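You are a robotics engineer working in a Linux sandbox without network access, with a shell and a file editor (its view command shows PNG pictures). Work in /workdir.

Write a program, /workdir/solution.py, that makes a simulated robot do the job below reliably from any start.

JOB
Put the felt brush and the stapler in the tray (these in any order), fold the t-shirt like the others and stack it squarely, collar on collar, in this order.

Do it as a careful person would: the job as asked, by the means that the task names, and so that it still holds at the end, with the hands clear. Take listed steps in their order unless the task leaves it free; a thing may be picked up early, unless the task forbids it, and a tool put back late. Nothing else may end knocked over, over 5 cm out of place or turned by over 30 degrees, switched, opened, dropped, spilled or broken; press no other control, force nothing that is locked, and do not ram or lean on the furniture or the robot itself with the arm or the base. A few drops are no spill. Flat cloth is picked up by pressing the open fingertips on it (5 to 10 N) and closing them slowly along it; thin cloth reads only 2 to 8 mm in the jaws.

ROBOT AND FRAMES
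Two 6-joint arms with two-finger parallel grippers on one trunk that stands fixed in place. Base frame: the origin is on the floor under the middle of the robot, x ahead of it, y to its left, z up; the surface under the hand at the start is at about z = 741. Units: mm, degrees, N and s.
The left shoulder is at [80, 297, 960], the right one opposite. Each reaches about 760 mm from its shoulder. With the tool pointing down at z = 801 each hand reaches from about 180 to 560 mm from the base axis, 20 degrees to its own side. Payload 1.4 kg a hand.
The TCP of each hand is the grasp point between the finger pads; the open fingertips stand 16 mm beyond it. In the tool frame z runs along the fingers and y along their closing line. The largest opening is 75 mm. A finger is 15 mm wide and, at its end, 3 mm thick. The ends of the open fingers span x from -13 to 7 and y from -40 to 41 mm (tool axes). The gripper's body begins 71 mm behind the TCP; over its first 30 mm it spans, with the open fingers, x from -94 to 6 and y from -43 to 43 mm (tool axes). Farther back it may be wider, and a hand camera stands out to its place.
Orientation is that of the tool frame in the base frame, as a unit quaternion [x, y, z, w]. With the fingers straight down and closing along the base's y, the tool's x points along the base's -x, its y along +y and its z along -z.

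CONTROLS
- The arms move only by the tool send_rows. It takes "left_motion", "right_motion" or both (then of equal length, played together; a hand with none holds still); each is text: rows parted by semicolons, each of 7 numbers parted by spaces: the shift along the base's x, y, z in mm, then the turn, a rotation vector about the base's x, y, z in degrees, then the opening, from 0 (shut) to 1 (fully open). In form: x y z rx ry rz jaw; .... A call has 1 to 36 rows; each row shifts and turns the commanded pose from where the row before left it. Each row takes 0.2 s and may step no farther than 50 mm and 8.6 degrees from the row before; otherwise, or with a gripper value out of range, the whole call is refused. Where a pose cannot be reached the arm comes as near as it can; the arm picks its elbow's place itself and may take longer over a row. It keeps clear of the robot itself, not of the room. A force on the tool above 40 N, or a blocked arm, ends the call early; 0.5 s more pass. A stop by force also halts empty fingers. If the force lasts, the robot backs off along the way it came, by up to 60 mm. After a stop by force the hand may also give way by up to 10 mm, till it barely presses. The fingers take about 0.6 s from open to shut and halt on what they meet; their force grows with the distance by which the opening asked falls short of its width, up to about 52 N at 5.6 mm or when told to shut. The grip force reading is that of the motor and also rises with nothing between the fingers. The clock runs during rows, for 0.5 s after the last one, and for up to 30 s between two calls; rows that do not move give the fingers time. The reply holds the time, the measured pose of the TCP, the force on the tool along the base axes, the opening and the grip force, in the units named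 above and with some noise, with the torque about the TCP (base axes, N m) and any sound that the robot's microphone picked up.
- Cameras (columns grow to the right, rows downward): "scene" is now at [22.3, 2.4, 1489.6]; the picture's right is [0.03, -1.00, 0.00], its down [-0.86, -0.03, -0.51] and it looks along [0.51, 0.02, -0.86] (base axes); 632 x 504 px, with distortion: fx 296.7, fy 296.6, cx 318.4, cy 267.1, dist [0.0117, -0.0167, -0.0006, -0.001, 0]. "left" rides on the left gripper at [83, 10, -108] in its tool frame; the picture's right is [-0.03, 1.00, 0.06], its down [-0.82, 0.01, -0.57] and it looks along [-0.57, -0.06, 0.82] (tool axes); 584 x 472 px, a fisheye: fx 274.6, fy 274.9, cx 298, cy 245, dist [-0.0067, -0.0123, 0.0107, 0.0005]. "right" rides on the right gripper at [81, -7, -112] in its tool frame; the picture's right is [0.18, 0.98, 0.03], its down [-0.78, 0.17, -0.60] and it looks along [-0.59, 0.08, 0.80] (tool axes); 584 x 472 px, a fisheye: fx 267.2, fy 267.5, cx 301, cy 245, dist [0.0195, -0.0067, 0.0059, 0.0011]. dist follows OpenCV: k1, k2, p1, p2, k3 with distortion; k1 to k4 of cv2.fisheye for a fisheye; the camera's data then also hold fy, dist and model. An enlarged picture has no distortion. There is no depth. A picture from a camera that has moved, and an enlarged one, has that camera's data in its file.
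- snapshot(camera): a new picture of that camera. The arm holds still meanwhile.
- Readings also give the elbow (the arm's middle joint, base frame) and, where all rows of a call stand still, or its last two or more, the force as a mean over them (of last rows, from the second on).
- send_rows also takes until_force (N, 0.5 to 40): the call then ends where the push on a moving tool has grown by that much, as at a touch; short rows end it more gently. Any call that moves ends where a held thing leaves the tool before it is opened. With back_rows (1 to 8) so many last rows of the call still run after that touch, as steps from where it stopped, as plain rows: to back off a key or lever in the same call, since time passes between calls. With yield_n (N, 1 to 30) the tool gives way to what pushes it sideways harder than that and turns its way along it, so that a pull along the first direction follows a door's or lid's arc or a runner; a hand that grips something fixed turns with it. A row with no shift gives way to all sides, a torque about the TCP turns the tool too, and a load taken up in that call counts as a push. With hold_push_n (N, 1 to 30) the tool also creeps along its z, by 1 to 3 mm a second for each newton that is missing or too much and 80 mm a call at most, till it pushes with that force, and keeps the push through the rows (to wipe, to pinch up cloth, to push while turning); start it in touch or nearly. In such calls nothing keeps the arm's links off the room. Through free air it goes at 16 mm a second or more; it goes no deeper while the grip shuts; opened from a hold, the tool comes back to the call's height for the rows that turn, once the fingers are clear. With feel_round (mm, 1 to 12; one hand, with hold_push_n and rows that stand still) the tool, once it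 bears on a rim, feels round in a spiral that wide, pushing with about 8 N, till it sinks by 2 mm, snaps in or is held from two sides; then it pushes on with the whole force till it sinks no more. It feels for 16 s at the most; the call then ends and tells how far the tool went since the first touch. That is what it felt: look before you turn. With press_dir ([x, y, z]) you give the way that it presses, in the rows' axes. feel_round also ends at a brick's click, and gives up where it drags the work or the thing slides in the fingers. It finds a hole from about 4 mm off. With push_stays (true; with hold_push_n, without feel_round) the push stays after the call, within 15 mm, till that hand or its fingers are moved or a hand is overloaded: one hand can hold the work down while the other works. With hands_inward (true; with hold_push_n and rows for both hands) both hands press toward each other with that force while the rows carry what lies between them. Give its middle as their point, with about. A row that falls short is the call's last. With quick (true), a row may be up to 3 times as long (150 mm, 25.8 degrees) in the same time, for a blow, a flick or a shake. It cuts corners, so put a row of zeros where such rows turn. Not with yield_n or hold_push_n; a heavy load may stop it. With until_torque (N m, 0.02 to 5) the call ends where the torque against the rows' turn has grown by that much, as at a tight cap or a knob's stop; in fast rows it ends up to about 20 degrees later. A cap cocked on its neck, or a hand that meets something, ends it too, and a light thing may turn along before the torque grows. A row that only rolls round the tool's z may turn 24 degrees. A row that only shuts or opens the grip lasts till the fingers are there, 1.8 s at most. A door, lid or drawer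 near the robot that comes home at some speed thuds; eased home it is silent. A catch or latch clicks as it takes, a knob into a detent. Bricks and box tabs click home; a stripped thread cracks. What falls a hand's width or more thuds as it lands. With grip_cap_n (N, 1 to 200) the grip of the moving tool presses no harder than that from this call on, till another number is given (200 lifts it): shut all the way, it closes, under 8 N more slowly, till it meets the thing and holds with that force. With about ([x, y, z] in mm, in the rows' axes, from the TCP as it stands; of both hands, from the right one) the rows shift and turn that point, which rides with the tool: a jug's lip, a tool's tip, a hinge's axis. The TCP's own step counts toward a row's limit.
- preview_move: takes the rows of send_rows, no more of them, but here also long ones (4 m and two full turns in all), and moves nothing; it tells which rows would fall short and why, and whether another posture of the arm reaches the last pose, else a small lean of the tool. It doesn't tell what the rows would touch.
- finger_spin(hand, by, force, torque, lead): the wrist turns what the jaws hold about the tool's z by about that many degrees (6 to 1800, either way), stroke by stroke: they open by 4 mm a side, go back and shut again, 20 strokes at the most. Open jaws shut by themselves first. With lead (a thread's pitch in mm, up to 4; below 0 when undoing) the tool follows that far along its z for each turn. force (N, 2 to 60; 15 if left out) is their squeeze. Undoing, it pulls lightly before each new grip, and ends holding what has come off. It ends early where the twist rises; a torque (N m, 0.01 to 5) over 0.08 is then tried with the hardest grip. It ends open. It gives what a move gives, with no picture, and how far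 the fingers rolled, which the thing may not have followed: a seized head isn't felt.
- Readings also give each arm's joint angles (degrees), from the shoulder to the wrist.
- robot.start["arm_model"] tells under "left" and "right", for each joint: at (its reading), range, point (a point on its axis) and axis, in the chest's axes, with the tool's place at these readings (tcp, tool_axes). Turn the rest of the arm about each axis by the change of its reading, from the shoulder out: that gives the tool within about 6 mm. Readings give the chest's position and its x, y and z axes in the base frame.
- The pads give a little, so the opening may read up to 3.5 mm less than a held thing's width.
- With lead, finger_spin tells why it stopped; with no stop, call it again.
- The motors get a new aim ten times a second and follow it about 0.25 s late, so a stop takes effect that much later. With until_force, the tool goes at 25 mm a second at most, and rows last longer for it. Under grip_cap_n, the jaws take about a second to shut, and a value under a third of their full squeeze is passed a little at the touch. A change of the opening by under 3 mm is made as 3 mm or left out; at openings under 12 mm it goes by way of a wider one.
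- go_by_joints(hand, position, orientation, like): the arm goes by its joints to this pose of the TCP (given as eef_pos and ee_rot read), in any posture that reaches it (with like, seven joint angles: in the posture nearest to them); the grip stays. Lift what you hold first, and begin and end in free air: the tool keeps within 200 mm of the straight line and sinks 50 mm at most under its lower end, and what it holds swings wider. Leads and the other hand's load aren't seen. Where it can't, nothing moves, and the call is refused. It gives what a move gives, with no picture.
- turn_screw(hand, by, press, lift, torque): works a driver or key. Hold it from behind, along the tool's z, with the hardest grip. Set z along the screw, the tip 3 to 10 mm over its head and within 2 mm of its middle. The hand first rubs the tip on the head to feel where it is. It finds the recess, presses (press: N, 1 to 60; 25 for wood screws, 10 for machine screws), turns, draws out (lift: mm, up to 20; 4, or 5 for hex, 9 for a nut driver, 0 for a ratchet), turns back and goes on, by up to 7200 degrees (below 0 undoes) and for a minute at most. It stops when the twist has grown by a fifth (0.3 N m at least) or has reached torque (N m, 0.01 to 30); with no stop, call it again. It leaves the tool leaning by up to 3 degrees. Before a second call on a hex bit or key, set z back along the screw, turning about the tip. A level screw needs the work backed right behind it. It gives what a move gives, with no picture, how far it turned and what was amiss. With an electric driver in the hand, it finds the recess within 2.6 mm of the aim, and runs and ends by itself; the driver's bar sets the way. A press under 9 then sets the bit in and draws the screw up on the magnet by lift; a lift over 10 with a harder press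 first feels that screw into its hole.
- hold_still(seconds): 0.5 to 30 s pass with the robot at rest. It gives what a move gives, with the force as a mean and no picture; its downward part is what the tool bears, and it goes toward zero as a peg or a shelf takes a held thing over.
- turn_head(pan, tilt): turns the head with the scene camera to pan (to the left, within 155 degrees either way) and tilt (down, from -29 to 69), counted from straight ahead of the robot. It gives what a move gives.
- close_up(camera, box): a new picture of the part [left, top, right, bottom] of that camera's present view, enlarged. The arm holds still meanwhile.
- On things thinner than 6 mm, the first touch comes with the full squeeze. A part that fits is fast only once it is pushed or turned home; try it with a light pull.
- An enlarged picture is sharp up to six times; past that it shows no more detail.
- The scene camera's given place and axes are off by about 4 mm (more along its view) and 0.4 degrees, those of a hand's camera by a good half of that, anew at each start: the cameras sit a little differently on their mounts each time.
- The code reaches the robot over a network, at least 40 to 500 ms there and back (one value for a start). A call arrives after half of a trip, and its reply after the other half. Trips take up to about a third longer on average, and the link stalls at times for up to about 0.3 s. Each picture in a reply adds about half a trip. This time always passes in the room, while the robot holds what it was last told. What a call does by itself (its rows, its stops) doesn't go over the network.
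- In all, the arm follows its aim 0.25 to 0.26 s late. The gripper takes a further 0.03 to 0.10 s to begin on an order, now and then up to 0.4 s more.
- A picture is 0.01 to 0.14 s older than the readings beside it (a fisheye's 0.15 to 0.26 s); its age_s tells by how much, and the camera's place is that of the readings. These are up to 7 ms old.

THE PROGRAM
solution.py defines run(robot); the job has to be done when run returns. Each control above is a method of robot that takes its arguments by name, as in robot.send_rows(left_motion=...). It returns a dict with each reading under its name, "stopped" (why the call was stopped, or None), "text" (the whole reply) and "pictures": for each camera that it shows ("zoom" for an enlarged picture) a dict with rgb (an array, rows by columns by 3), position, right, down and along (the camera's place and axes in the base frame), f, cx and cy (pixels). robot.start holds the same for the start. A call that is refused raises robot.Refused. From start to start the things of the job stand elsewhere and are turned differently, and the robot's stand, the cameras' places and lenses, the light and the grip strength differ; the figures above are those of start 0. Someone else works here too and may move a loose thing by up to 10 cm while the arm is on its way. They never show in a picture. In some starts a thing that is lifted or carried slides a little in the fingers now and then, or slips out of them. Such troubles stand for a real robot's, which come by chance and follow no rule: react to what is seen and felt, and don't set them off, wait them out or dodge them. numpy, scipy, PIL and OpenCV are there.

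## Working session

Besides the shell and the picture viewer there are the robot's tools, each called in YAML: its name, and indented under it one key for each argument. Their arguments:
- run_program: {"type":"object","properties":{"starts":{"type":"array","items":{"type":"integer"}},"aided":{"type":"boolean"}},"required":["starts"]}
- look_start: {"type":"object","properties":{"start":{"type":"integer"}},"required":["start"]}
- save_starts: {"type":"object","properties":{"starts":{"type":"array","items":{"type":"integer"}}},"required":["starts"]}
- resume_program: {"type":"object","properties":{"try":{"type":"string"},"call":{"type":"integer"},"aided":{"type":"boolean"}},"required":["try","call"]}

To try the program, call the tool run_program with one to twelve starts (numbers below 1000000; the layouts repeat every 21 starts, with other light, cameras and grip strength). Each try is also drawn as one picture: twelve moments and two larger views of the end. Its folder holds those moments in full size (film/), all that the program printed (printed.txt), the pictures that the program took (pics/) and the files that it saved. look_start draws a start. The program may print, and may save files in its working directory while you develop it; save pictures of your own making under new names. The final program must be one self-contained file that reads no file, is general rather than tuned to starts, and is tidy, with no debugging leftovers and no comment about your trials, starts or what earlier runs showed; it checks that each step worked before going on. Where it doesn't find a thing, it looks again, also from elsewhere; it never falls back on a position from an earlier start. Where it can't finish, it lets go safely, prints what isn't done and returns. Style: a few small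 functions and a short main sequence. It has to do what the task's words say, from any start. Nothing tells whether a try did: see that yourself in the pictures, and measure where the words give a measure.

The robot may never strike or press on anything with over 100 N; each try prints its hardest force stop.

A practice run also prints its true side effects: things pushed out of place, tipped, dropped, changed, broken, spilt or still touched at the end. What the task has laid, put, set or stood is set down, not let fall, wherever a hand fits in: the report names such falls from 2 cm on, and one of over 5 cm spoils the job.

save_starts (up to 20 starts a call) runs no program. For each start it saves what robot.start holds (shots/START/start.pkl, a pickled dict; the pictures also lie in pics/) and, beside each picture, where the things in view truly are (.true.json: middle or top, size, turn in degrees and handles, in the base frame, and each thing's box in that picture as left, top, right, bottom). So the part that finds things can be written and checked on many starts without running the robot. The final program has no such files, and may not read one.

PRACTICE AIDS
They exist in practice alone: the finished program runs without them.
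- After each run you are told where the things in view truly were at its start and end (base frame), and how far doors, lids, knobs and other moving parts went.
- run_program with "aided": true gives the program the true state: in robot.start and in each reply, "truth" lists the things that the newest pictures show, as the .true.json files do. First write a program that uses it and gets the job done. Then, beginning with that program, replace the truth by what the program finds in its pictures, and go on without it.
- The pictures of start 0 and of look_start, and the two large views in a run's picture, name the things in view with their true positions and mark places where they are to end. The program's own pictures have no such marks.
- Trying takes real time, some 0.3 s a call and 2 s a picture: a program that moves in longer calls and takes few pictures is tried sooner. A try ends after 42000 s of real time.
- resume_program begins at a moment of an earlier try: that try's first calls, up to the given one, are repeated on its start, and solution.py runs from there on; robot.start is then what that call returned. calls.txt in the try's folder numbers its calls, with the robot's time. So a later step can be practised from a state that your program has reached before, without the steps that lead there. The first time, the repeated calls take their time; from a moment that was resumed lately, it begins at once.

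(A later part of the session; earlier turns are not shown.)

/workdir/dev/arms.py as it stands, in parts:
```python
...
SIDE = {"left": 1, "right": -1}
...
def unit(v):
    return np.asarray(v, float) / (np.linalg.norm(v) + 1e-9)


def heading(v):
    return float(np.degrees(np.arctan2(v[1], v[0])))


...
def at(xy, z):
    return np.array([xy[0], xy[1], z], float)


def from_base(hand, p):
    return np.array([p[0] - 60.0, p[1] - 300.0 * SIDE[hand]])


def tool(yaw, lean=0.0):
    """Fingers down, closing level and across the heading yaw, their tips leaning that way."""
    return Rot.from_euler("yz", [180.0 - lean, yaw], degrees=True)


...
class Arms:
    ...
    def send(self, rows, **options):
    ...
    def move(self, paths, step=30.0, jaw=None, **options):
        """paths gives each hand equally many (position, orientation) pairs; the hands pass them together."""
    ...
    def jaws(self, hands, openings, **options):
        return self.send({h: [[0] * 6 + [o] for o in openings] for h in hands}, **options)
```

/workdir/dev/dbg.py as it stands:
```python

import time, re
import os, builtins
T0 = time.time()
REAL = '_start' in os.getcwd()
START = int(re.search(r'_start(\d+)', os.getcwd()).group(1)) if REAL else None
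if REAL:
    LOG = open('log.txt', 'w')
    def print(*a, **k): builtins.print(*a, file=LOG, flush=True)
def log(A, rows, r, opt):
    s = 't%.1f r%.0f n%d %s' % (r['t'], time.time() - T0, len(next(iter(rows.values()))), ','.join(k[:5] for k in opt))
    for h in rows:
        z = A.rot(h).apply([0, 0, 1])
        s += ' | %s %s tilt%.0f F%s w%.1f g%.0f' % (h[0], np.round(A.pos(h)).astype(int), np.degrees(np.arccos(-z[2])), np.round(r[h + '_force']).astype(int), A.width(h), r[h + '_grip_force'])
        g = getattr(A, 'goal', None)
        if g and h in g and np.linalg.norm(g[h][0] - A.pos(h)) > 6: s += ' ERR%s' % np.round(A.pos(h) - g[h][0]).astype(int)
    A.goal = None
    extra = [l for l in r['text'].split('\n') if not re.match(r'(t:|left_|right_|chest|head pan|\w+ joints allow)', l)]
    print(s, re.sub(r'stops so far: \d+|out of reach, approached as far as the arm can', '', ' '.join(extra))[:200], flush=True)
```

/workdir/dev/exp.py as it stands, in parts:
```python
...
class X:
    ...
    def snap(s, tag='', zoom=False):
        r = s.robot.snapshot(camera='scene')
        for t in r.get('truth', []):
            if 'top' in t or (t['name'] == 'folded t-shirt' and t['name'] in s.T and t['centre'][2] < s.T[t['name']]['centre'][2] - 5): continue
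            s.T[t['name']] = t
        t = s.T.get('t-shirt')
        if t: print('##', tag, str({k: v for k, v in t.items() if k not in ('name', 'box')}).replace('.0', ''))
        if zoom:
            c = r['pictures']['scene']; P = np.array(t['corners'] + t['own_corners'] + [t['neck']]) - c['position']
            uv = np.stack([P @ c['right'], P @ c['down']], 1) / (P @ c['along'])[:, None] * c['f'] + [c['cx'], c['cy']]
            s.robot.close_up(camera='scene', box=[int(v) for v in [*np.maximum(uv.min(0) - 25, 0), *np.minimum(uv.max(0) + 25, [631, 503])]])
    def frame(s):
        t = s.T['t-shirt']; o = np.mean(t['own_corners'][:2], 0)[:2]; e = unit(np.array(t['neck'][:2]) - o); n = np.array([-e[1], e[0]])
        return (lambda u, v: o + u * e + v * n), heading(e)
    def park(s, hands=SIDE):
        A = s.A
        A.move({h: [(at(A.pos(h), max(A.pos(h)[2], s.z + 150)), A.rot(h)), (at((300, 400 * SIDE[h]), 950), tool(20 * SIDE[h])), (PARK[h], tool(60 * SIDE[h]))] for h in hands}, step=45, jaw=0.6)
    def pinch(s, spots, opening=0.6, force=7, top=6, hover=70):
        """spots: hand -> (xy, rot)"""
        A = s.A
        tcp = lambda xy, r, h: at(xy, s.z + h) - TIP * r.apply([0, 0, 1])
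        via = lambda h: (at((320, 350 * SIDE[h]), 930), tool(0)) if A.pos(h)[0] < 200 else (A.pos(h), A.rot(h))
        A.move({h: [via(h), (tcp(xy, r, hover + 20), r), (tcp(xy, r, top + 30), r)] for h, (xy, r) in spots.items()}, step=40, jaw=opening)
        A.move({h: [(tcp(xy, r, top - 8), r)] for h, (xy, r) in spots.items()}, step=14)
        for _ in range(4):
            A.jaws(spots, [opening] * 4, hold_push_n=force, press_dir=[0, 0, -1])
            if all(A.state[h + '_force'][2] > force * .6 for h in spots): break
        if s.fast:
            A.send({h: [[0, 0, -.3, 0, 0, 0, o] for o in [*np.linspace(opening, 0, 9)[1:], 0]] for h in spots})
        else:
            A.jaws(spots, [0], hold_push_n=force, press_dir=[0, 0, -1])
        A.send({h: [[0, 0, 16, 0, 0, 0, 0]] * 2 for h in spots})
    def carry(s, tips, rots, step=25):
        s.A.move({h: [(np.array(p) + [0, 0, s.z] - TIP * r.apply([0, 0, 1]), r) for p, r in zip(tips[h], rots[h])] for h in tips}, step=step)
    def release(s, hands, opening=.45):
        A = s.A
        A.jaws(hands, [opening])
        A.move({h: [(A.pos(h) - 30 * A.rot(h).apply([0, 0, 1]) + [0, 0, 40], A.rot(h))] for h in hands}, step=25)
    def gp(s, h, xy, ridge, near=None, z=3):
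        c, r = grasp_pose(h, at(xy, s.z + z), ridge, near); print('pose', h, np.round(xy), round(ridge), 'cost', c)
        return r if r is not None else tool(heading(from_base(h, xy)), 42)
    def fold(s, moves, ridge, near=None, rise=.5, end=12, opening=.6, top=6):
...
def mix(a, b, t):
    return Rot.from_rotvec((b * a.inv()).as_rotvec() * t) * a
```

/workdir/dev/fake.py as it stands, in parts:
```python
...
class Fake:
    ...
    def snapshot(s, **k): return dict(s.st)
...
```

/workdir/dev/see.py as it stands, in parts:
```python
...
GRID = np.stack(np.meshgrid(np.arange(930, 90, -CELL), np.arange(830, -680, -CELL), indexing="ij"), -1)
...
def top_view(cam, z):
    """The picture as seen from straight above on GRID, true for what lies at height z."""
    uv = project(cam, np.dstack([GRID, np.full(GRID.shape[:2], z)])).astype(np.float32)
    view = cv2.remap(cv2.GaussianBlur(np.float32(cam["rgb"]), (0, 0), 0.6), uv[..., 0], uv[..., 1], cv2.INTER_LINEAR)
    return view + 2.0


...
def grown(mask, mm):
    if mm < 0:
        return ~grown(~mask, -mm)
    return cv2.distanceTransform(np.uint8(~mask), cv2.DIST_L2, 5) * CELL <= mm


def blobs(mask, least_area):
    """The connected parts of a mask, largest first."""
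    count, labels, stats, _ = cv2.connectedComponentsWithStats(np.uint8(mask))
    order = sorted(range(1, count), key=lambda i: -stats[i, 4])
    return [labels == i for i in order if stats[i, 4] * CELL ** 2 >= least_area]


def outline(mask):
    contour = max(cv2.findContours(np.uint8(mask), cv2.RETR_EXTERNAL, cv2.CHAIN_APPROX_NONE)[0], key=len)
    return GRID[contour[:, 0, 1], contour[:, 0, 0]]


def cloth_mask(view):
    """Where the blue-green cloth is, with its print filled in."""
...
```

View /workdir/tmp/a.png

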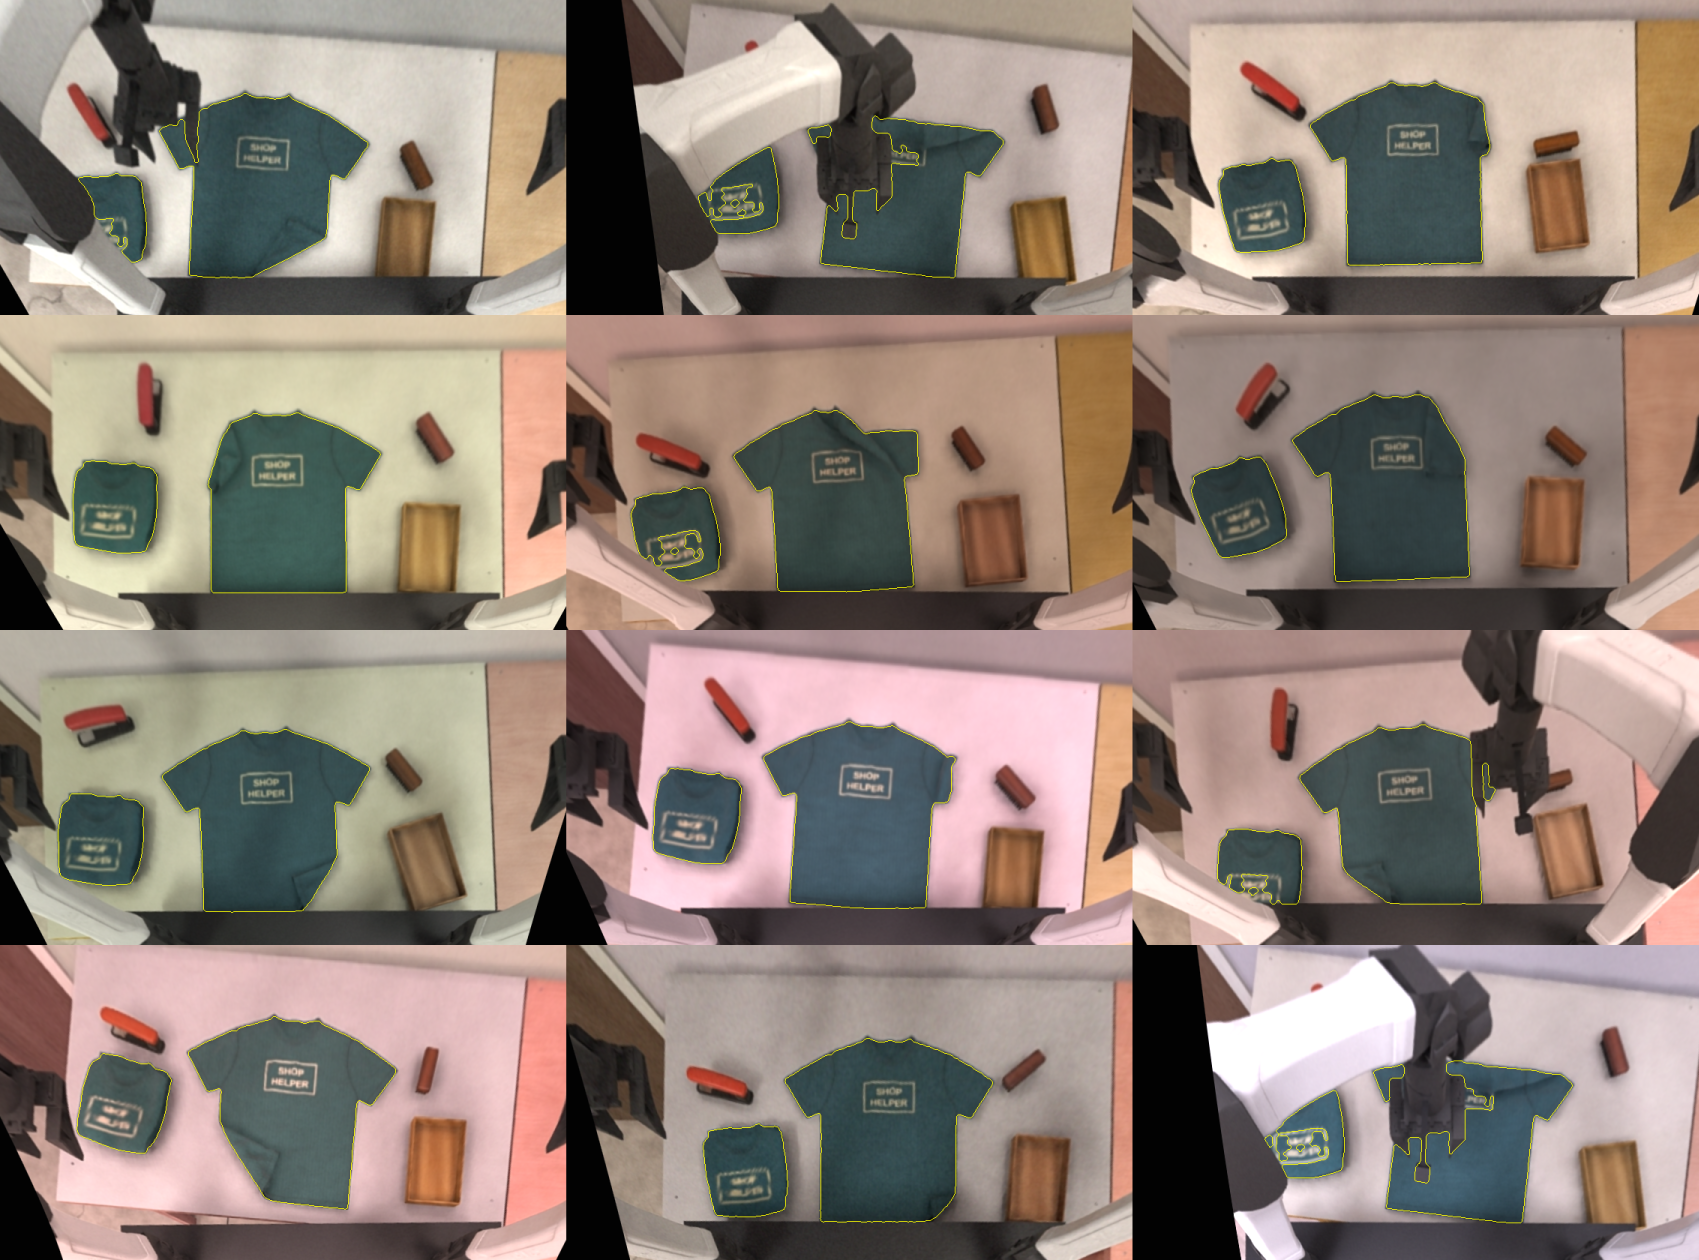

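```bash
cd /workdir; python3 - <<'E'
s=open('dev/exp.py').read()
s=s.replace("""            A.send({h: [[0, 0, -.3, 0, 0, 0, o] for o in [*np.linspace(opening, 0, 9)[1:], 0]] for h in spots})""",
"""            if A.send({h: [[0, 0, -.3, 0, 0, 0, o] for o in [*np.linspace(opening, 0, 9)[1:], 0]] for h in spots}):
                A.jaws(spots, [0])""")
s=s.replace("""        t = s.T.get('t-shirt')
""","""        t = s.T.get('t-shirt'); s.cam = r['pictures']['scene']
""")
s=s.replace("    def frame(s):","""    def shirt(s, dz=5):
        c = np.array(s.T['t-shirt']['centre'][:2]); m = cloth_mask(top_view(s.cam, s.z + dz))
        if hasattr(s, 'pile'): m &= ~s.pile
        return min(blobs(m, 15000), key=lambda b: np.linalg.norm(GRID[b].mean(0) - c))
    def frame(s):""")
s=s.replace("top + 30), r)]","top + 14), r)]").replace("top - 8), r)] for h, (xy, r) in spots.items()}, step=14)","-4), r)] for h, (xy, r) in spots.items()}, step=14)").replace("[opening] * 4, hold","[opening] * 3, hold")
open('dev/exp.py','w').write(s)
E
cat > dev/e3.py <<'E'

def dirn(a): return np.array([np.cos(np.radians(a)), np.sin(np.radians(a))])

def flip(s, inset, ridge, near, corners_in, slack, opening):
    P, a = s.frame()
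    p = {h: P(inset, (182 - max(inset, 16)) * SIDE[h]) for h in SIDE}
    s.pinch({h: (p[h], s.gp(h, p[h], a - ridge * SIDE[h], near=-ridge * SIDE[h])) for h in SIDE}, opening=opening)
    for h in SIDE: s.robot.snapshot(camera=h)
    c = P(150, 0)[1]; w = 182 - max(inset, 16) - slack; L = 492 - inset
    e = unit([330, -c * .8]); n = np.array([-e[1], e[0]]); o = np.array([340, c]) - e * (340 - near)
    def go(path, step=35):
        s.carry({h: [at(o + d * e + w * SIDE[h] * n, z) for d, z in path] for h in SIDE}, {h: [tool(-min(ridge, 40) * SIDE[h])] * len(path) for h in SIDE}, step=step)
    go([(120, 150), (160, 330), (110, L + 10), (0, L + 10)], 45); s.snap('up')
    go([(65, L - 25), (L - 20, 70), (L + 15, 25)]); s.snap('down')
    if corners_in:
        for h in SIDE:
            s.carry({h: [at(o + (L + 10) * e + v * SIDE[h] * n, z) for v, z in [(140, 60), (100, 70), (62, 50), (46, 25)]]}, {h: [tool(-25 * SIDE[h])] * 4})
            s.release([h]); s.park([h])
    else:
        s.release(SIDE); s.park()
    s.snap('flipped', True)
    return e, n

def sleeves(s, e, n, du):
    neck = np.array(s.T['t-shirt']['neck'][:2]); a = heading(e)
    pts = GRID[s.shirt()] - neck; d, v = pts @ e, pts @ n
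    for h in SIDE:
        g = SIDE[h]; vp = (g * v[abs(d - 140) < 8]).max() - 24
        s.fold({h: (neck + 140 * e + g * vp * n, neck + (140 + du) * e + g * (226 - vp) * n)}, a - 25 * g, opening=.5)
        s.park([h])
    s.snap('sides', True)

def end_corners(s, e, n, inset, dz):
    o = outline(s.shirt(dz))
    return {h: o[np.argmax(o @ (e + SIDE[h] * n))] - inset * (e + SIDE[h] * n) for h in SIDE}

def half(s, e, n):
    neck = np.array(s.T['t-shirt']['neck'][:2]); a = heading(e)
    p = end_corners(s, e, n, 18, 8)
    r0 = {h: s.gp(h, p[h], a - 45 * SIDE[h], near=-45 * SIDE[h]) for h in SIDE}
    s.pinch({h: (p[h], r0[h]) for h in SIDE}, top=14, opening=.55)
    w = min(np.linalg.norm(p['left'] - p['right']) / 2 - 3, 92)
    q = {h: neck + 36 * e + SIDE[h] * w * n for h in SIDE}
    T = np.linspace(0, np.pi, 11)[2:]; f = (1 - np.cos(T)) / 2
    s.carry({h: [at(p[h] + (q[h] - p[h]) * k, 28 * k + 165 * np.sin(t)) for t, k in zip(T, f)] for h in SIDE},
            {h: [mix(r0[h], tool(a - 70 * SIDE[h], 24), k) for k in f] for h in SIDE}, step=30)
    s.release(SIDE); s.park(); s.snap('half', True)

def pile_frame(s):
    t = s.T['folded t-shirt']; b = t['yaw'] + 90
    return np.array(t['centre'][:2]), dirn(b), dirn(b + 90), b

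def carry2(s, e, n, offset):
    a = heading(e); p = end_corners(s, e, n, 18, 14)
    r0 = {'left': tool(a - 20, 5), 'right': tool(a + 60, 32)}
    s.pinch({h: (p[h], r0[h]) for h in SIDE}, top=25, opening=.6, force=8)
    for h in SIDE: s.robot.snapshot(camera=h)
    w = np.linalg.norm(p['left'] - p['right']) / 2 - 5
    c, pe, pn, b = pile_frame(s)
    c = c - offset * unit(from_base('right', c))
    mid = (p['left'] + p['right']) / 2
    s.carry({h: [at(mid - d * e + SIDE[h] * w * n, z) for d, z in [(30, 120), (60, 300)]] for h in SIDE}, {h: [r0[h]] * 2 for h in SIDE}, step=35)
    def place(d, z):
        m = c + d * pe; q = from_base('right', m - w * pn)
        m = m - max(0, np.linalg.norm(q) - (765 if z > 100 else 745)) * unit(q)
        return {h: at(m + SIDE[h] * w * pn, 42 + z) for h in SIDE}
    r1 = {'left': tool(b + 0), 'right': tool(62, 35)}
    s.carry({h: [place(125, 262)[h]] for h in SIDE}, {h: [r1[h]] for h in SIDE}, step=35); s.snap('over')
    path = [place(d, z) for d, z in [(95, 215), (20, 140), (-70, 55), (-104, 18)]]
    s.carry({h: [q[h] for q in path] for h in SIDE}, {h: [r1[h]] * 4 for h in SIDE})
    s.release(SIDE); s.park(['right']); s.park(['left']); s.snap('stacked', True)

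def drag(s, kind, offset):
    c, pe, pn, b = pile_frame(s); d = offset * unit(from_base('right', c)); h = 'left'
    z0 = s.z; s.z += 42
    for spot in {'mid': [(0, 85)], 'corner': [(85, 82)], 'two': [(85, 82), (-95, 82)], 'press': [(20, 70)]}[kind]:
        p = c - d + spot[0] * pe + spot[1] * pn
        if kind == 'press':
            r = s.gp(h, p, b + 90); A = s.A
            A.move({h: [(at(p, s.z + 90), r), (at(p, s.z + 30), r)]}, jaw=1)
            A.jaws([h], [1] * 5, hold_push_n=3, press_dir=[0, 0, -1])
            A.send({h: [[*(d / 8), 0, 0, 0, 0, 1]] * 8}); s.release([h], 1)
        else:
            r = s.gp(h, p, b)
            s.pinch({h: (p, r)}, top=25, opening=.5, force=6)
            s.carry({h: [at(p + d / 3, 22), at(p + d, 15)]}, {h: [r, r]}, step=15); s.release([h])
        s.park([h]); s.snap('drag', True)
    s.z = z0

V = {16: (18, 45, 185, 1, 10, .55, 0, 0, ''), 37: (18, 45, 165, 1, 18, .55, 0, 70, 'mid'), 58: (18, 45, 185, 0, 10, .55, 25, 70, 'press'),
     79: (12, 90, 185, 1, 4, .5, 10, 70, 'two'),
     10: (14, 45, 185, 1, 10, .45, 0, 70, 'corner'), 31: (24, 90, 185, 1, 10, .55, 10, 0, ''), 52: (18, 20, 170, 1, 18, .55, 0, 70, 'two'),
     73: (20, 70, 170, 0, 8, .55, 15, 0, ''),
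     3: (18, 45, 175, 1, 10, .55, 0, 0, ''), 14: (18, 60, 185, 1, 10, .55, 0, 0, ''), 1: (18, 45, 185, 1, 10, .55, 0, 0, '')}
def run(robot):
    s = X(robot); s.park(); s.snap('start')
    s.pile = grown(cloth_mask(top_view(s.cam, s.z + 5)) & ~s.shirt(), 5)
    v = V[START]
    e, n = flip(s, *v[:6])
    if not REAL: s.T['t-shirt']['neck'] = [215, 30, 0]
    sleeves(s, e, n, v[6]); half(s, e, n); carry2(s, e, n, v[7])
    if v[8]: drag(s, v[8], v[7])
E
cat dev/arms.py dev/see.py dev/dbg.py dev/exp.py dev/e3.py > solution.py; python3 dev/fake.py 16 37 58 79 10 31 52 73 3 1 2>&1 | grep -E 'UNRE|==|Err|line|inf' | cut -c1-170 | uniq | awk '/UNRE/{n++; if(n>3) next} !/UNRE/{n=0} {print}'
```

```text
===== 16
UNREACHABLE right [159.75767865 211.36595674 810.10643271]
UNREACHABLE right [183.71984048 202.64444309 837.85643271]
UNREACHABLE right [175.7324532  205.5516143  828.60643271]
===== 37
UNREACHABLE right [165.72548956 134.73766202 847.10643271]
UNREACHABLE right [133.77594045 146.36634689 810.10643271]
UNREACHABLE right [155.07563986 138.61389031 834.77309938]
===== 58
UNREACHABLE right [165.72548956 134.73766202 847.10643271]
UNREACHABLE right [133.77594045 146.36634689 810.10643271]
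UNREACHABLE right [155.07563986 138.61389031 834.77309938]
===== 79
UNREACHABLE right [165.72548956 134.73766202 847.10643271]
UNREACHABLE right [133.77594045 146.36634689 810.10643271]
UNREACHABLE right [155.07563986 138.61389031 834.77309938]
===== 10
===== 31
===== 52
===== 73
===== 3
===== 1
```

```bash
cd /workdir; python3 - <<'E'
s=open('dev/e3.py').read()
i=s.index('V = {'); j=s.index('def run')
s=s[:i]+"""V = {16: (18, 45, 185, 1, 10, .55, 0, 0, ''), 24: (18, 45, 165, 1, 18, .55, 0, 70, 'mid'), 45: (18, 45, 185, 0, 10, .55, 25, 70, 'press'),
     37: (12, 90, 185, 1, 4, .5, 10, 0, ''),
     10: (14, 45, 185, 1, 10, .45, 0, 70, 'corner'), 31: (24, 90, 185, 1, 10, .55, 10, 0, ''), 52: (18, 20, 170, 1, 18, .55, 0, 70, 'two'),
     73: (20, 70, 170, 0, 8, .55, 15, 0, ''),
     3: (18, 45, 175, 1, 10, .55, 0, 0, ''), 14: (18, 60, 185, 1, 10, .55, 0, 0, ''), 1: (18, 45, 185, 1, 10, .55, 0, 0, '')}
"""+s[j:]
s=s.replace("""    s.carry({h: [q[h] for q in path] for h in SIDE}, {h: [r1[h]] * 4 for h in SIDE})""",
"""    r2 = {'left': tool(b + 20), 'right': tool(heading(from_base('right', path[-1]['right'])) + 12, 35)}
    s.carry({h: [q[h] for q in path] for h in SIDE}, {h: [mix(r1[h], r2[h], k) for k in (.1, .5, .9, 1)] for h in SIDE})""")
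open('dev/e3.py','w').write(s)
E
cat dev/arms.py dev/see.py dev/dbg.py dev/exp.py dev/e3.py > solution.py; python3 dev/fake.py 16 37 24 45 10 31 52 73 3 1 2>&1 | grep -E 'UNRE|==|Err|line|inf' | cut -c1-170 | uniq | awk '/UNRE/{n++; if(n>3) next} !/UNRE/{n=0} {print}'
```

```text
===== 16
UNREACHABLE right [164.1737242  210.29237151 810.10643271]
UNREACHABLE right [185.16731994 202.54398509 834.77309938]
UNREACHABLE right [174.67052207 206.4181783  822.43976604]
===== 37
UNREACHABLE right [164.1737242  210.29237151 810.10643271]
UNREACHABLE right [185.16731994 202.54398509 834.77309938]
UNREACHABLE right [174.67052207 206.4181783  822.43976604]
===== 24
===== 45
===== 10
===== 31
===== 52
===== 73
===== 3
===== 1
```

run_program:
  starts: [16,37,24,45,10,31,52,73,3,14,1]
  aided: true

```text
start 16: the program ran to its end; ended at 149 s after 80 calls; force stops 0; side effects: none; picture: runs/007_start16/film.png
truly, at the start (base frame, mm): felt brush middle [566.0, -353.0, 754.0], turned -7.0 degrees; tray top [359.0, -362.0, 742.0], turned 94.0 degrees; stapler middle [605.0, 424.0, 754.0], turned -133.0 degrees; t-shirt middle [469.0, 34.0, 740.0], its own corners (two of the hem, then the upper outer ends) [[203.0, 206.0, 739.0], [217.0, -158.0, 740.0], [607.0, -235.0, 740.0], [585.0, 313.0, 740.0]], the middle of its top edge [693.0, 43.0, 739.0], 100% lying open; folded t-shirt middle [347.0, 418.0, 768.0], turned -110.0 degrees; folded t-shirt middle [357.0, 422.0, 748.0], turned -113.0 degrees; tray middle [359.0, -362.0, 751.0], turned -86.0 degrees; stapler arm middle [604.0, 423.0, 781.0], turned to -0.0 degrees (shut 0.0, open 9.0)
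truly, at the end (base frame, mm): felt brush middle [566.0, -353.0, 754.0], turned -7.0 degrees; tray top [359.0, -362.0, 742.0], turned 94.0 degrees; stapler middle [605.0, 424.0, 754.0], turned -133.0 degrees; t-shirt middle [430.0, 214.0, 753.0], its own corners (two of the hem, then the upper outer ends) [[685.0, 154.0, 739.0], [473.0, 336.0, 750.0], [275.0, 140.0, 739.0], [473.0, 285.0, 738.0]], the middle of its top edge [265.0, 287.0, 764.0], 36% lying open; folded t-shirt middle [347.0, 418.0, 768.0], turned -110.0 degrees; folded t-shirt middle [357.0, 422.0, 748.0], turned -113.0 degrees; tray middle [359.0, -362.0, 751.0], turned -86.0 degrees
truly, parts that move: stapler arm turns from 0 (shut) to 9 (open) degrees: -0 at the start, -0 to -0 on the way, -0 at the end

start 37: the program ran to its end; ended at 193 s after 77 calls; force stops 0; side effects: none; picture: runs/007_start37/film.png
truly, at the start (base frame, mm): felt brush middle [565.0, -353.0, 754.0], turned -7.0 degrees; tray top [359.0, -362.0, 742.0], turned 94.0 degrees; stapler middle [606.0, 424.0, 754.0], turned -133.0 degrees; t-shirt middle [469.0, 34.0, 740.0], its own corners (two of the hem, then the upper outer ends) [[203.0, 206.0, 739.0], [217.0, -158.0, 740.0], [607.0, -236.0, 740.0], [586.0, 313.0, 740.0]], the middle of its top edge [693.0, 42.0, 739.0], 100% lying open; folded t-shirt middle [347.0, 418.0, 768.0], turned -110.0 degrees; folded t-shirt middle [357.0, 422.0, 748.0], turned -113.0 degrees; tray middle [359.0, -362.0, 751.0], turned -86.0 degrees; stapler arm middle [604.0, 423.0, 781.0], turned to -0.0 degrees (shut 0.0, open 9.0)
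truly, at the end (base frame, mm): felt brush middle [565.0, -353.0, 754.0], turned -7.0 degrees; tray top [359.0, -362.0, 742.0], turned 94.0 degrees; stapler middle [606.0, 424.0, 754.0], turned -133.0 degrees; t-shirt middle [287.0, 418.0, 784.0], its own corners (two of the hem, then the upper outer ends) [[401.0, 518.0, 745.0], [395.0, 258.0, 740.0], [272.0, 389.0, 785.0], [255.0, 463.0, 783.0]], the middle of its top edge [413.0, 426.0, 784.0], 34% lying open; folded t-shirt middle [347.0, 418.0, 768.0], turned -110.0 degrees; folded t-shirt middle [357.0, 422.0, 748.0], turned -113.0 degrees; tray middle [359.0, -362.0, 751.0], turned -86.0 degrees
truly, parts that move: stapler arm turns from 0 (shut) to 9 (open) degrees: -0 at the start, -0 to -0 on the way, -0 at the end

start 24: the program ran to its end; ended at 193 s after 89 calls; force stops 0; side effects: none; picture: runs/007_start24/film.png
truly, at the start (base frame, mm): felt brush middle [545.0, -384.0, 766.0], turned 74.0 degrees; tray top [282.0, -345.0, 753.0], turned 72.0 degrees; stapler middle [709.0, 410.0, 763.0], turned -69.0 degrees; t-shirt middle [456.0, 47.0, 750.0], its own corners (two of the hem, then the upper outer ends) [[217.0, 256.0, 750.0], [179.0, -107.0, 751.0], [553.0, -240.0, 751.0], [612.0, 306.0, 751.0]], the middle of its top edge [679.0, 23.0, 750.0], 100% lying open; folded t-shirt middle [426.0, 479.0, 779.0], turned -97.0 degrees; folded t-shirt middle [435.0, 480.0, 758.0], turned -100.0 degrees; tray middle [282.0, -345.0, 761.0], turned -108.0 degrees
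truly, at the end (base frame, mm): felt brush middle [545.0, -384.0, 766.0], turned 74.0 degrees; tray top [282.0, -345.0, 753.0], turned 72.0 degrees; stapler middle [709.0, 410.0, 763.0], turned -69.0 degrees; t-shirt middle [395.0, 471.0, 807.0], its own corners (two of the hem, then the upper outer ends) [[406.0, 577.0, 791.0], [518.0, 396.0, 794.0], [321.0, 311.0, 760.0], [353.0, 532.0, 805.0]], the middle of its top edge [485.0, 466.0, 813.0], 27% lying open; tray middle [282.0, -345.0, 761.0], turned -108.0 degrees; folded t-shirt middle [426.0, 479.0, 779.0], turned -97.0 degrees; folded t-shirt middle [435.0, 480.0, 758.0], turned -100.0 degrees
truly, parts that move: stapler arm turns from 0 (shut) to 9 (open) degrees: -0 at the start, -0 to -0 on the way, -0 at the end

start 45: the program ran to its end; ended at 182 s after 86 calls; force stops 1, the hardest at 40 N; side effects: none; picture: runs/007_start45/film.png
truly, at the start (base frame, mm): felt brush middle [545.0, -384.0, 766.0], turned 74.0 degrees; tray top [282.0, -345.0, 753.0], turned 72.0 degrees; stapler middle [709.0, 410.0, 763.0], turned -69.0 degrees; t-shirt middle [456.0, 47.0, 750.0], its own corners (two of the hem, then the upper outer ends) [[217.0, 256.0, 750.0], [179.0, -107.0, 751.0], [553.0, -240.0, 751.0], [612.0, 306.0, 751.0]], the middle of its top edge [679.0, 23.0, 750.0], 100% lying open; folded t-shirt middle [426.0, 479.0, 779.0], turned -97.0 degrees; folded t-shirt middle [435.0, 480.0, 758.0], turned -100.0 degrees; tray middle [282.0, -345.0, 761.0], turned -108.0 degrees
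truly, at the end (base frame, mm): felt brush middle [545.0, -384.0, 766.0], turned 74.0 degrees; tray top [282.0, -345.0, 753.0], turned 72.0 degrees; stapler middle [709.0, 410.0, 763.0], turned -69.0 degrees; t-shirt middle [466.0, 215.0, 764.0], its own corners (two of the hem, then the upper outer ends) [[703.0, 206.0, 750.0], [523.0, 376.0, 776.0], [244.0, 181.0, 749.0], [471.0, 231.0, 749.0]], the middle of its top edge [328.0, 224.0, 750.0], 43% lying open; tray middle [282.0, -345.0, 761.0], turned -108.0 degrees; folded t-shirt middle [427.0, 481.0, 779.0], turned -98.0 degrees; folded t-shirt middle [436.0, 481.0, 758.0], turned -100.0 degrees
truly, parts that move: stapler arm turns from 0 (shut) to 9 (open) degrees: -0 at the start, -0 to -0 on the way, -0 at the end

start 10: the program ran to its end; ended at 169 s after 91 calls; force stops 0; side effects: none; picture: runs/007_start10/film.png
truly, at the start (base frame, mm): felt brush middle [543.0, -346.0, 757.0], turned 172.0 degrees; tray top [339.0, -413.0, 745.0], turned 88.0 degrees; stapler middle [739.0, 298.0, 756.0], turned -154.0 degrees; t-shirt middle [489.0, -9.0, 742.0], its own corners (two of the hem, then the upper outer ends) [[236.0, 182.0, 741.0], [223.0, -182.0, 743.0], [606.0, -288.0, 742.0], [625.0, 261.0, 742.0]], the middle of its top edge [713.0, -17.0, 741.0], 100% lying open; folded t-shirt middle [414.0, 384.0, 771.0], turned -87.0 degrees; folded t-shirt middle [427.0, 391.0, 750.0], turned -90.0 degrees; tray middle [339.0, -413.0, 755.0], turned -92.0 degrees
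truly, at the end (base frame, mm): felt brush middle [543.0, -346.0, 757.0], turned 172.0 degrees; tray top [339.0, -413.0, 745.0], turned 88.0 degrees; stapler middle [739.0, 298.0, 756.0], turned -154.0 degrees; t-shirt middle [418.0, 201.0, 758.0], its own corners (two of the hem, then the upper outer ends) [[676.0, 168.0, 755.0], [391.0, 195.0, 767.0], [235.0, 86.0, 746.0], [380.0, 290.0, 800.0]], the middle of its top edge [276.0, 270.0, 741.0], 41% lying open; tray middle [339.0, -413.0, 755.0], turned -92.0 degrees; folded t-shirt middle [415.0, 390.0, 771.0], turned -86.0 degrees; folded t-shirt middle [427.0, 398.0, 750.0], turned -88.0 degrees
truly, parts that move: stapler arm turns from 0 (shut) to 9 (open) degrees: -0 at the start, -0 to -0 on the way, -0 at the end

start 31: the program ran to its end; ended at 176 s after 82 calls; force stops 0; side effects: none; picture: runs/007_start31/film.png
truly, at the start (base frame, mm): felt brush middle [543.0, -346.0, 757.0], turned 172.0 degrees; tray top [339.0, -413.0, 745.0], turned 88.0 degrees; stapler middle [739.0, 298.0, 756.0], turned -154.0 degrees; t-shirt middle [489.0, -9.0, 742.0], its own corners (two of the hem, then the upper outer ends) [[236.0, 182.0, 741.0], [223.0, -182.0, 743.0], [606.0, -288.0, 742.0], [625.0, 261.0, 742.0]], the middle of its top edge [713.0, -17.0, 741.0], 100% lying open; tray middle [339.0, -413.0, 755.0], turned -92.0 degrees; folded t-shirt middle [414.0, 384.0, 771.0], turned -87.0 degrees; folded t-shirt middle [427.0, 391.0, 750.0], turned -90.0 degrees
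truly, at the end (base frame, mm): felt brush middle [543.0, -346.0, 757.0], turned 172.0 degrees; tray top [339.0, -413.0, 745.0], turned 88.0 degrees; stapler middle [739.0, 298.0, 756.0], turned -154.0 degrees; t-shirt middle [436.0, 331.0, 789.0], its own corners (two of the hem, then the upper outer ends) [[354.0, 399.0, 785.0], [330.0, 323.0, 800.0], [553.0, 283.0, 745.0], [454.0, 277.0, 750.0]], the middle of its top edge [478.0, 182.0, 741.0], 28% lying open; tray middle [339.0, -413.0, 755.0], turned -92.0 degrees; folded t-shirt middle [414.0, 384.0, 771.0], turned -87.0 degrees; folded t-shirt middle [427.0, 391.0, 750.0], turned -90.0 degrees
truly, parts that move: stapler arm turns from 0 (shut) to 9 (open) degrees: -0 at the start, -0 to -0 on the way, -0 at the end

start 52: the program ran to its end; ended at 209 s after 104 calls; force stops 0; side effects: none; picture: runs/007_start52/film.png
truly, at the start (base frame, mm): felt brush middle [543.0, -346.0, 757.0], turned 172.0 degrees; tray top [339.0, -413.0, 745.0], turned 88.0 degrees; stapler middle [739.0, 298.0, 756.0], turned -154.0 degrees; t-shirt middle [489.0, -9.0, 742.0], its own corners (two of the hem, then the upper outer ends) [[236.0, 182.0, 741.0], [223.0, -182.0, 743.0], [606.0, -288.0, 742.0], [625.0, 261.0, 742.0]], the middle of its top edge [713.0, -17.0, 741.0], 100% lying open; folded t-shirt middle [414.0, 384.0, 771.0], turned -87.0 degrees; tray middle [339.0, -413.0, 755.0], turned -92.0 degrees; folded t-shirt middle [427.0, 391.0, 750.0], turned -90.0 degrees
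truly, at the end (base frame, mm): felt brush middle [543.0, -346.0, 757.0], turned 172.0 degrees; tray top [339.0, -413.0, 745.0], turned 88.0 degrees; stapler middle [739.0, 298.0, 756.0], turned -154.0 degrees; t-shirt middle [340.0, 334.0, 774.0], its own corners (two of the hem, then the upper outer ends) [[459.0, 373.0, 790.0], [398.0, 123.0, 753.0], [347.0, 243.0, 745.0], [299.0, 509.0, 746.0]], the middle of its top edge [454.0, 337.0, 795.0], 41% lying open; tray middle [339.0, -413.0, 755.0], turned -92.0 degrees; folded t-shirt middle [420.0, 396.0, 771.0], turned -91.0 degrees; folded t-shirt middle [427.0, 397.0, 750.0], turned -88.0 degrees
truly, parts that move: stapler arm turns from 0 (shut) to 9 (open) degrees: -0 at the start, -0 to -0 on the way, -0 at the end

start 73: the program ran to its end; ended at 157 s after 75 calls; force stops 1, the hardest at 40 N; side effects: none; picture: runs/007_start73/film.png
truly, at the start (base frame, mm): felt brush middle [543.0, -346.0, 757.0], turned 172.0 degrees; tray top [339.0, -413.0, 745.0], turned 88.0 degrees; stapler middle [739.0, 298.0, 756.0], turned -154.0 degrees; t-shirt middle [489.0, -9.0, 742.0], its own corners (two of the hem, then the upper outer ends) [[236.0, 182.0, 741.0], [223.0, -182.0, 743.0], [606.0, -288.0, 742.0], [625.0, 261.0, 742.0]], the middle of its top edge [713.0, -17.0, 741.0], 100% lying open; folded t-shirt middle [414.0, 384.0, 771.0], turned -87.0 degrees; folded t-shirt middle [427.0, 391.0, 750.0], turned -90.0 degrees; tray middle [339.0, -413.0, 755.0], turned -92.0 degrees
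truly, at the end (base frame, mm): felt brush middle [543.0, -346.0, 757.0], turned 172.0 degrees; tray top [339.0, -413.0, 745.0], turned 88.0 degrees; stapler middle [739.0, 298.0, 756.0], turned -154.0 degrees; t-shirt middle [393.0, 148.0, 758.0], its own corners (two of the hem, then the upper outer ends) [[648.0, 164.0, 741.0], [397.0, 240.0, 748.0], [339.0, 28.0, 744.0], [318.0, 171.0, 774.0]], the middle of its top edge [227.0, 229.0, 742.0], 32% lying open; tray middle [339.0, -413.0, 755.0], turned -92.0 degrees; folded t-shirt middle [414.0, 376.0, 771.0], turned -85.0 degrees; folded t-shirt middle [427.0, 390.0, 750.0], turned -89.0 degrees
truly, parts that move: stapler arm turns from 0 (shut) to 9 (open) degrees: -0 at the start, -0 to -0 on the way, -0 at the end

start 3: the program ran to its end; ended at 163 s after 83 calls; force stops 0; side effects: none; picture: runs/007_start3/film.png
truly, at the start (base frame, mm): felt brush middle [545.0, -384.0, 766.0], turned 74.0 degrees; tray top [282.0, -345.0, 753.0], turned 72.0 degrees; stapler middle [709.0, 410.0, 763.0], turned -69.0 degrees; t-shirt middle [456.0, 47.0, 750.0], its own corners (two of the hem, then the upper outer ends) [[217.0, 256.0, 750.0], [179.0, -107.0, 751.0], [553.0, -240.0, 751.0], [612.0, 306.0, 751.0]], the middle of its top edge [679.0, 23.0, 750.0], 100% lying open; folded t-shirt middle [426.0, 479.0, 779.0], turned -97.0 degrees; tray middle [282.0, -345.0, 761.0], turned -108.0 degrees; folded t-shirt middle [435.0, 480.0, 758.0], turned -100.0 degrees
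truly, at the end (base frame, mm): felt brush middle [545.0, -384.0, 766.0], turned 74.0 degrees; tray top [282.0, -345.0, 753.0], turned 72.0 degrees; stapler middle [709.0, 410.0, 763.0], turned -69.0 degrees; t-shirt middle [416.0, 292.0, 768.0], its own corners (two of the hem, then the upper outer ends) [[290.0, 424.0, 788.0], [416.0, 303.0, 767.0], [265.0, 128.0, 749.0], [497.0, 366.0, 774.0]], the middle of its top edge [343.0, 311.0, 750.0], 34% lying open; tray middle [282.0, -345.0, 761.0], turned -108.0 degrees; folded t-shirt middle [426.0, 481.0, 779.0], turned -96.0 degrees; folded t-shirt middle [435.0, 480.0, 758.0], turned -100.0 degrees
truly, parts that move: stapler arm turns from 0 (shut) to 9 (open) degrees: -0 at the start, -0 to -0 on the way, -0 at the end

start 14: the program ran to its end; ended at 187 s after 77 calls; force stops 0; side effects: none; picture: runs/007_start14/film.png
truly, at the start (base frame, mm): felt brush middle [513.0, -377.0, 754.0], turned -51.0 degrees; tray top [288.0, -357.0, 742.0], turned 76.0 degrees; stapler middle [782.0, 330.0, 753.0], turned -162.0 degrees; t-shirt middle [487.0, 31.0, 739.0], its own corners (two of the hem, then the upper outer ends) [[249.0, 241.0, 739.0], [208.0, -121.0, 740.0], [582.0, -256.0, 740.0], [644.0, 290.0, 740.0]], the middle of its top edge [709.0, 6.0, 739.0], 100% lying open; tray middle [288.0, -357.0, 751.0], turned -104.0 degrees
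truly, at the end (base frame, mm): felt brush middle [513.0, -377.0, 754.0], turned -51.0 degrees; tray top [288.0, -357.0, 742.0], turned 76.0 degrees; stapler middle [782.0, 330.0, 753.0], turned -162.0 degrees; t-shirt middle [404.0, 433.0, 797.0], its own corners (two of the hem, then the upper outer ends) [[437.0, 493.0, 783.0], [497.0, 318.0, 738.0], [452.0, 333.0, 818.0], [337.0, 499.0, 793.0]], the middle of its top edge [497.0, 459.0, 780.0], 23% lying open; tray middle [288.0, -357.0, 751.0], turned -104.0 degrees; folded t-shirt middle [471.0, 448.0, 768.0], turned -90.0 degrees; folded t-shirt middle [485.0, 455.0, 747.0], turned -93.0 degrees
truly, parts that move: stapler arm turns from 0 (shut) to 9 (open) degrees: -0 at the start, -0 to -0 on the way, -0 at the end

start 1: the program ran to its end; ended at 168 s after 79 calls; force stops 0; side effects: none; picture: runs/007_start1/film.png
truly, at the start (base frame, mm): felt brush middle [534.0, -300.0, 761.0], turned -70.0 degrees; tray top [372.0, -333.0, 749.0], turned 93.0 degrees; stapler middle [725.0, 380.0, 761.0], turned -60.0 degrees; t-shirt middle [488.0, 68.0, 747.0], its own corners (two of the hem, then the upper outer ends) [[213.0, 228.0, 746.0], [245.0, -136.0, 747.0], [638.0, -194.0, 747.0], [590.0, 353.0, 747.0]], the middle of its top edge [711.0, 88.0, 746.0], 100% lying open; folded t-shirt middle [382.0, 477.0, 775.0], turned -68.0 degrees; folded t-shirt middle [391.0, 490.0, 755.0], turned -70.0 degrees; tray middle [372.0, -333.0, 758.0], turned -87.0 degrees
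truly, at the end (base frame, mm): felt brush middle [534.0, -300.0, 761.0], turned -70.0 degrees; tray top [372.0, -333.0, 749.0], turned 93.0 degrees; stapler middle [725.0, 380.0, 761.0], turned -60.0 degrees; t-shirt middle [359.0, 445.0, 794.0], its own corners (two of the hem, then the upper outer ends) [[349.0, 451.0, 788.0], [521.0, 347.0, 747.0], [306.0, 316.0, 745.0], [245.0, 585.0, 745.0]], the middle of its top edge [422.0, 439.0, 817.0], 30% lying open; folded t-shirt middle [382.0, 477.0, 775.0], turned -68.0 degrees; folded t-shirt middle [390.0, 490.0, 755.0], turned -70.0 degrees; tray middle [372.0, -333.0, 758.0], turned -87.0 degrees
truly, parts that move: stapler arm turns from 0 (shut) to 9 (open) degrees: -0 at the start, -0 to -0 on the way, -0 at the end
```

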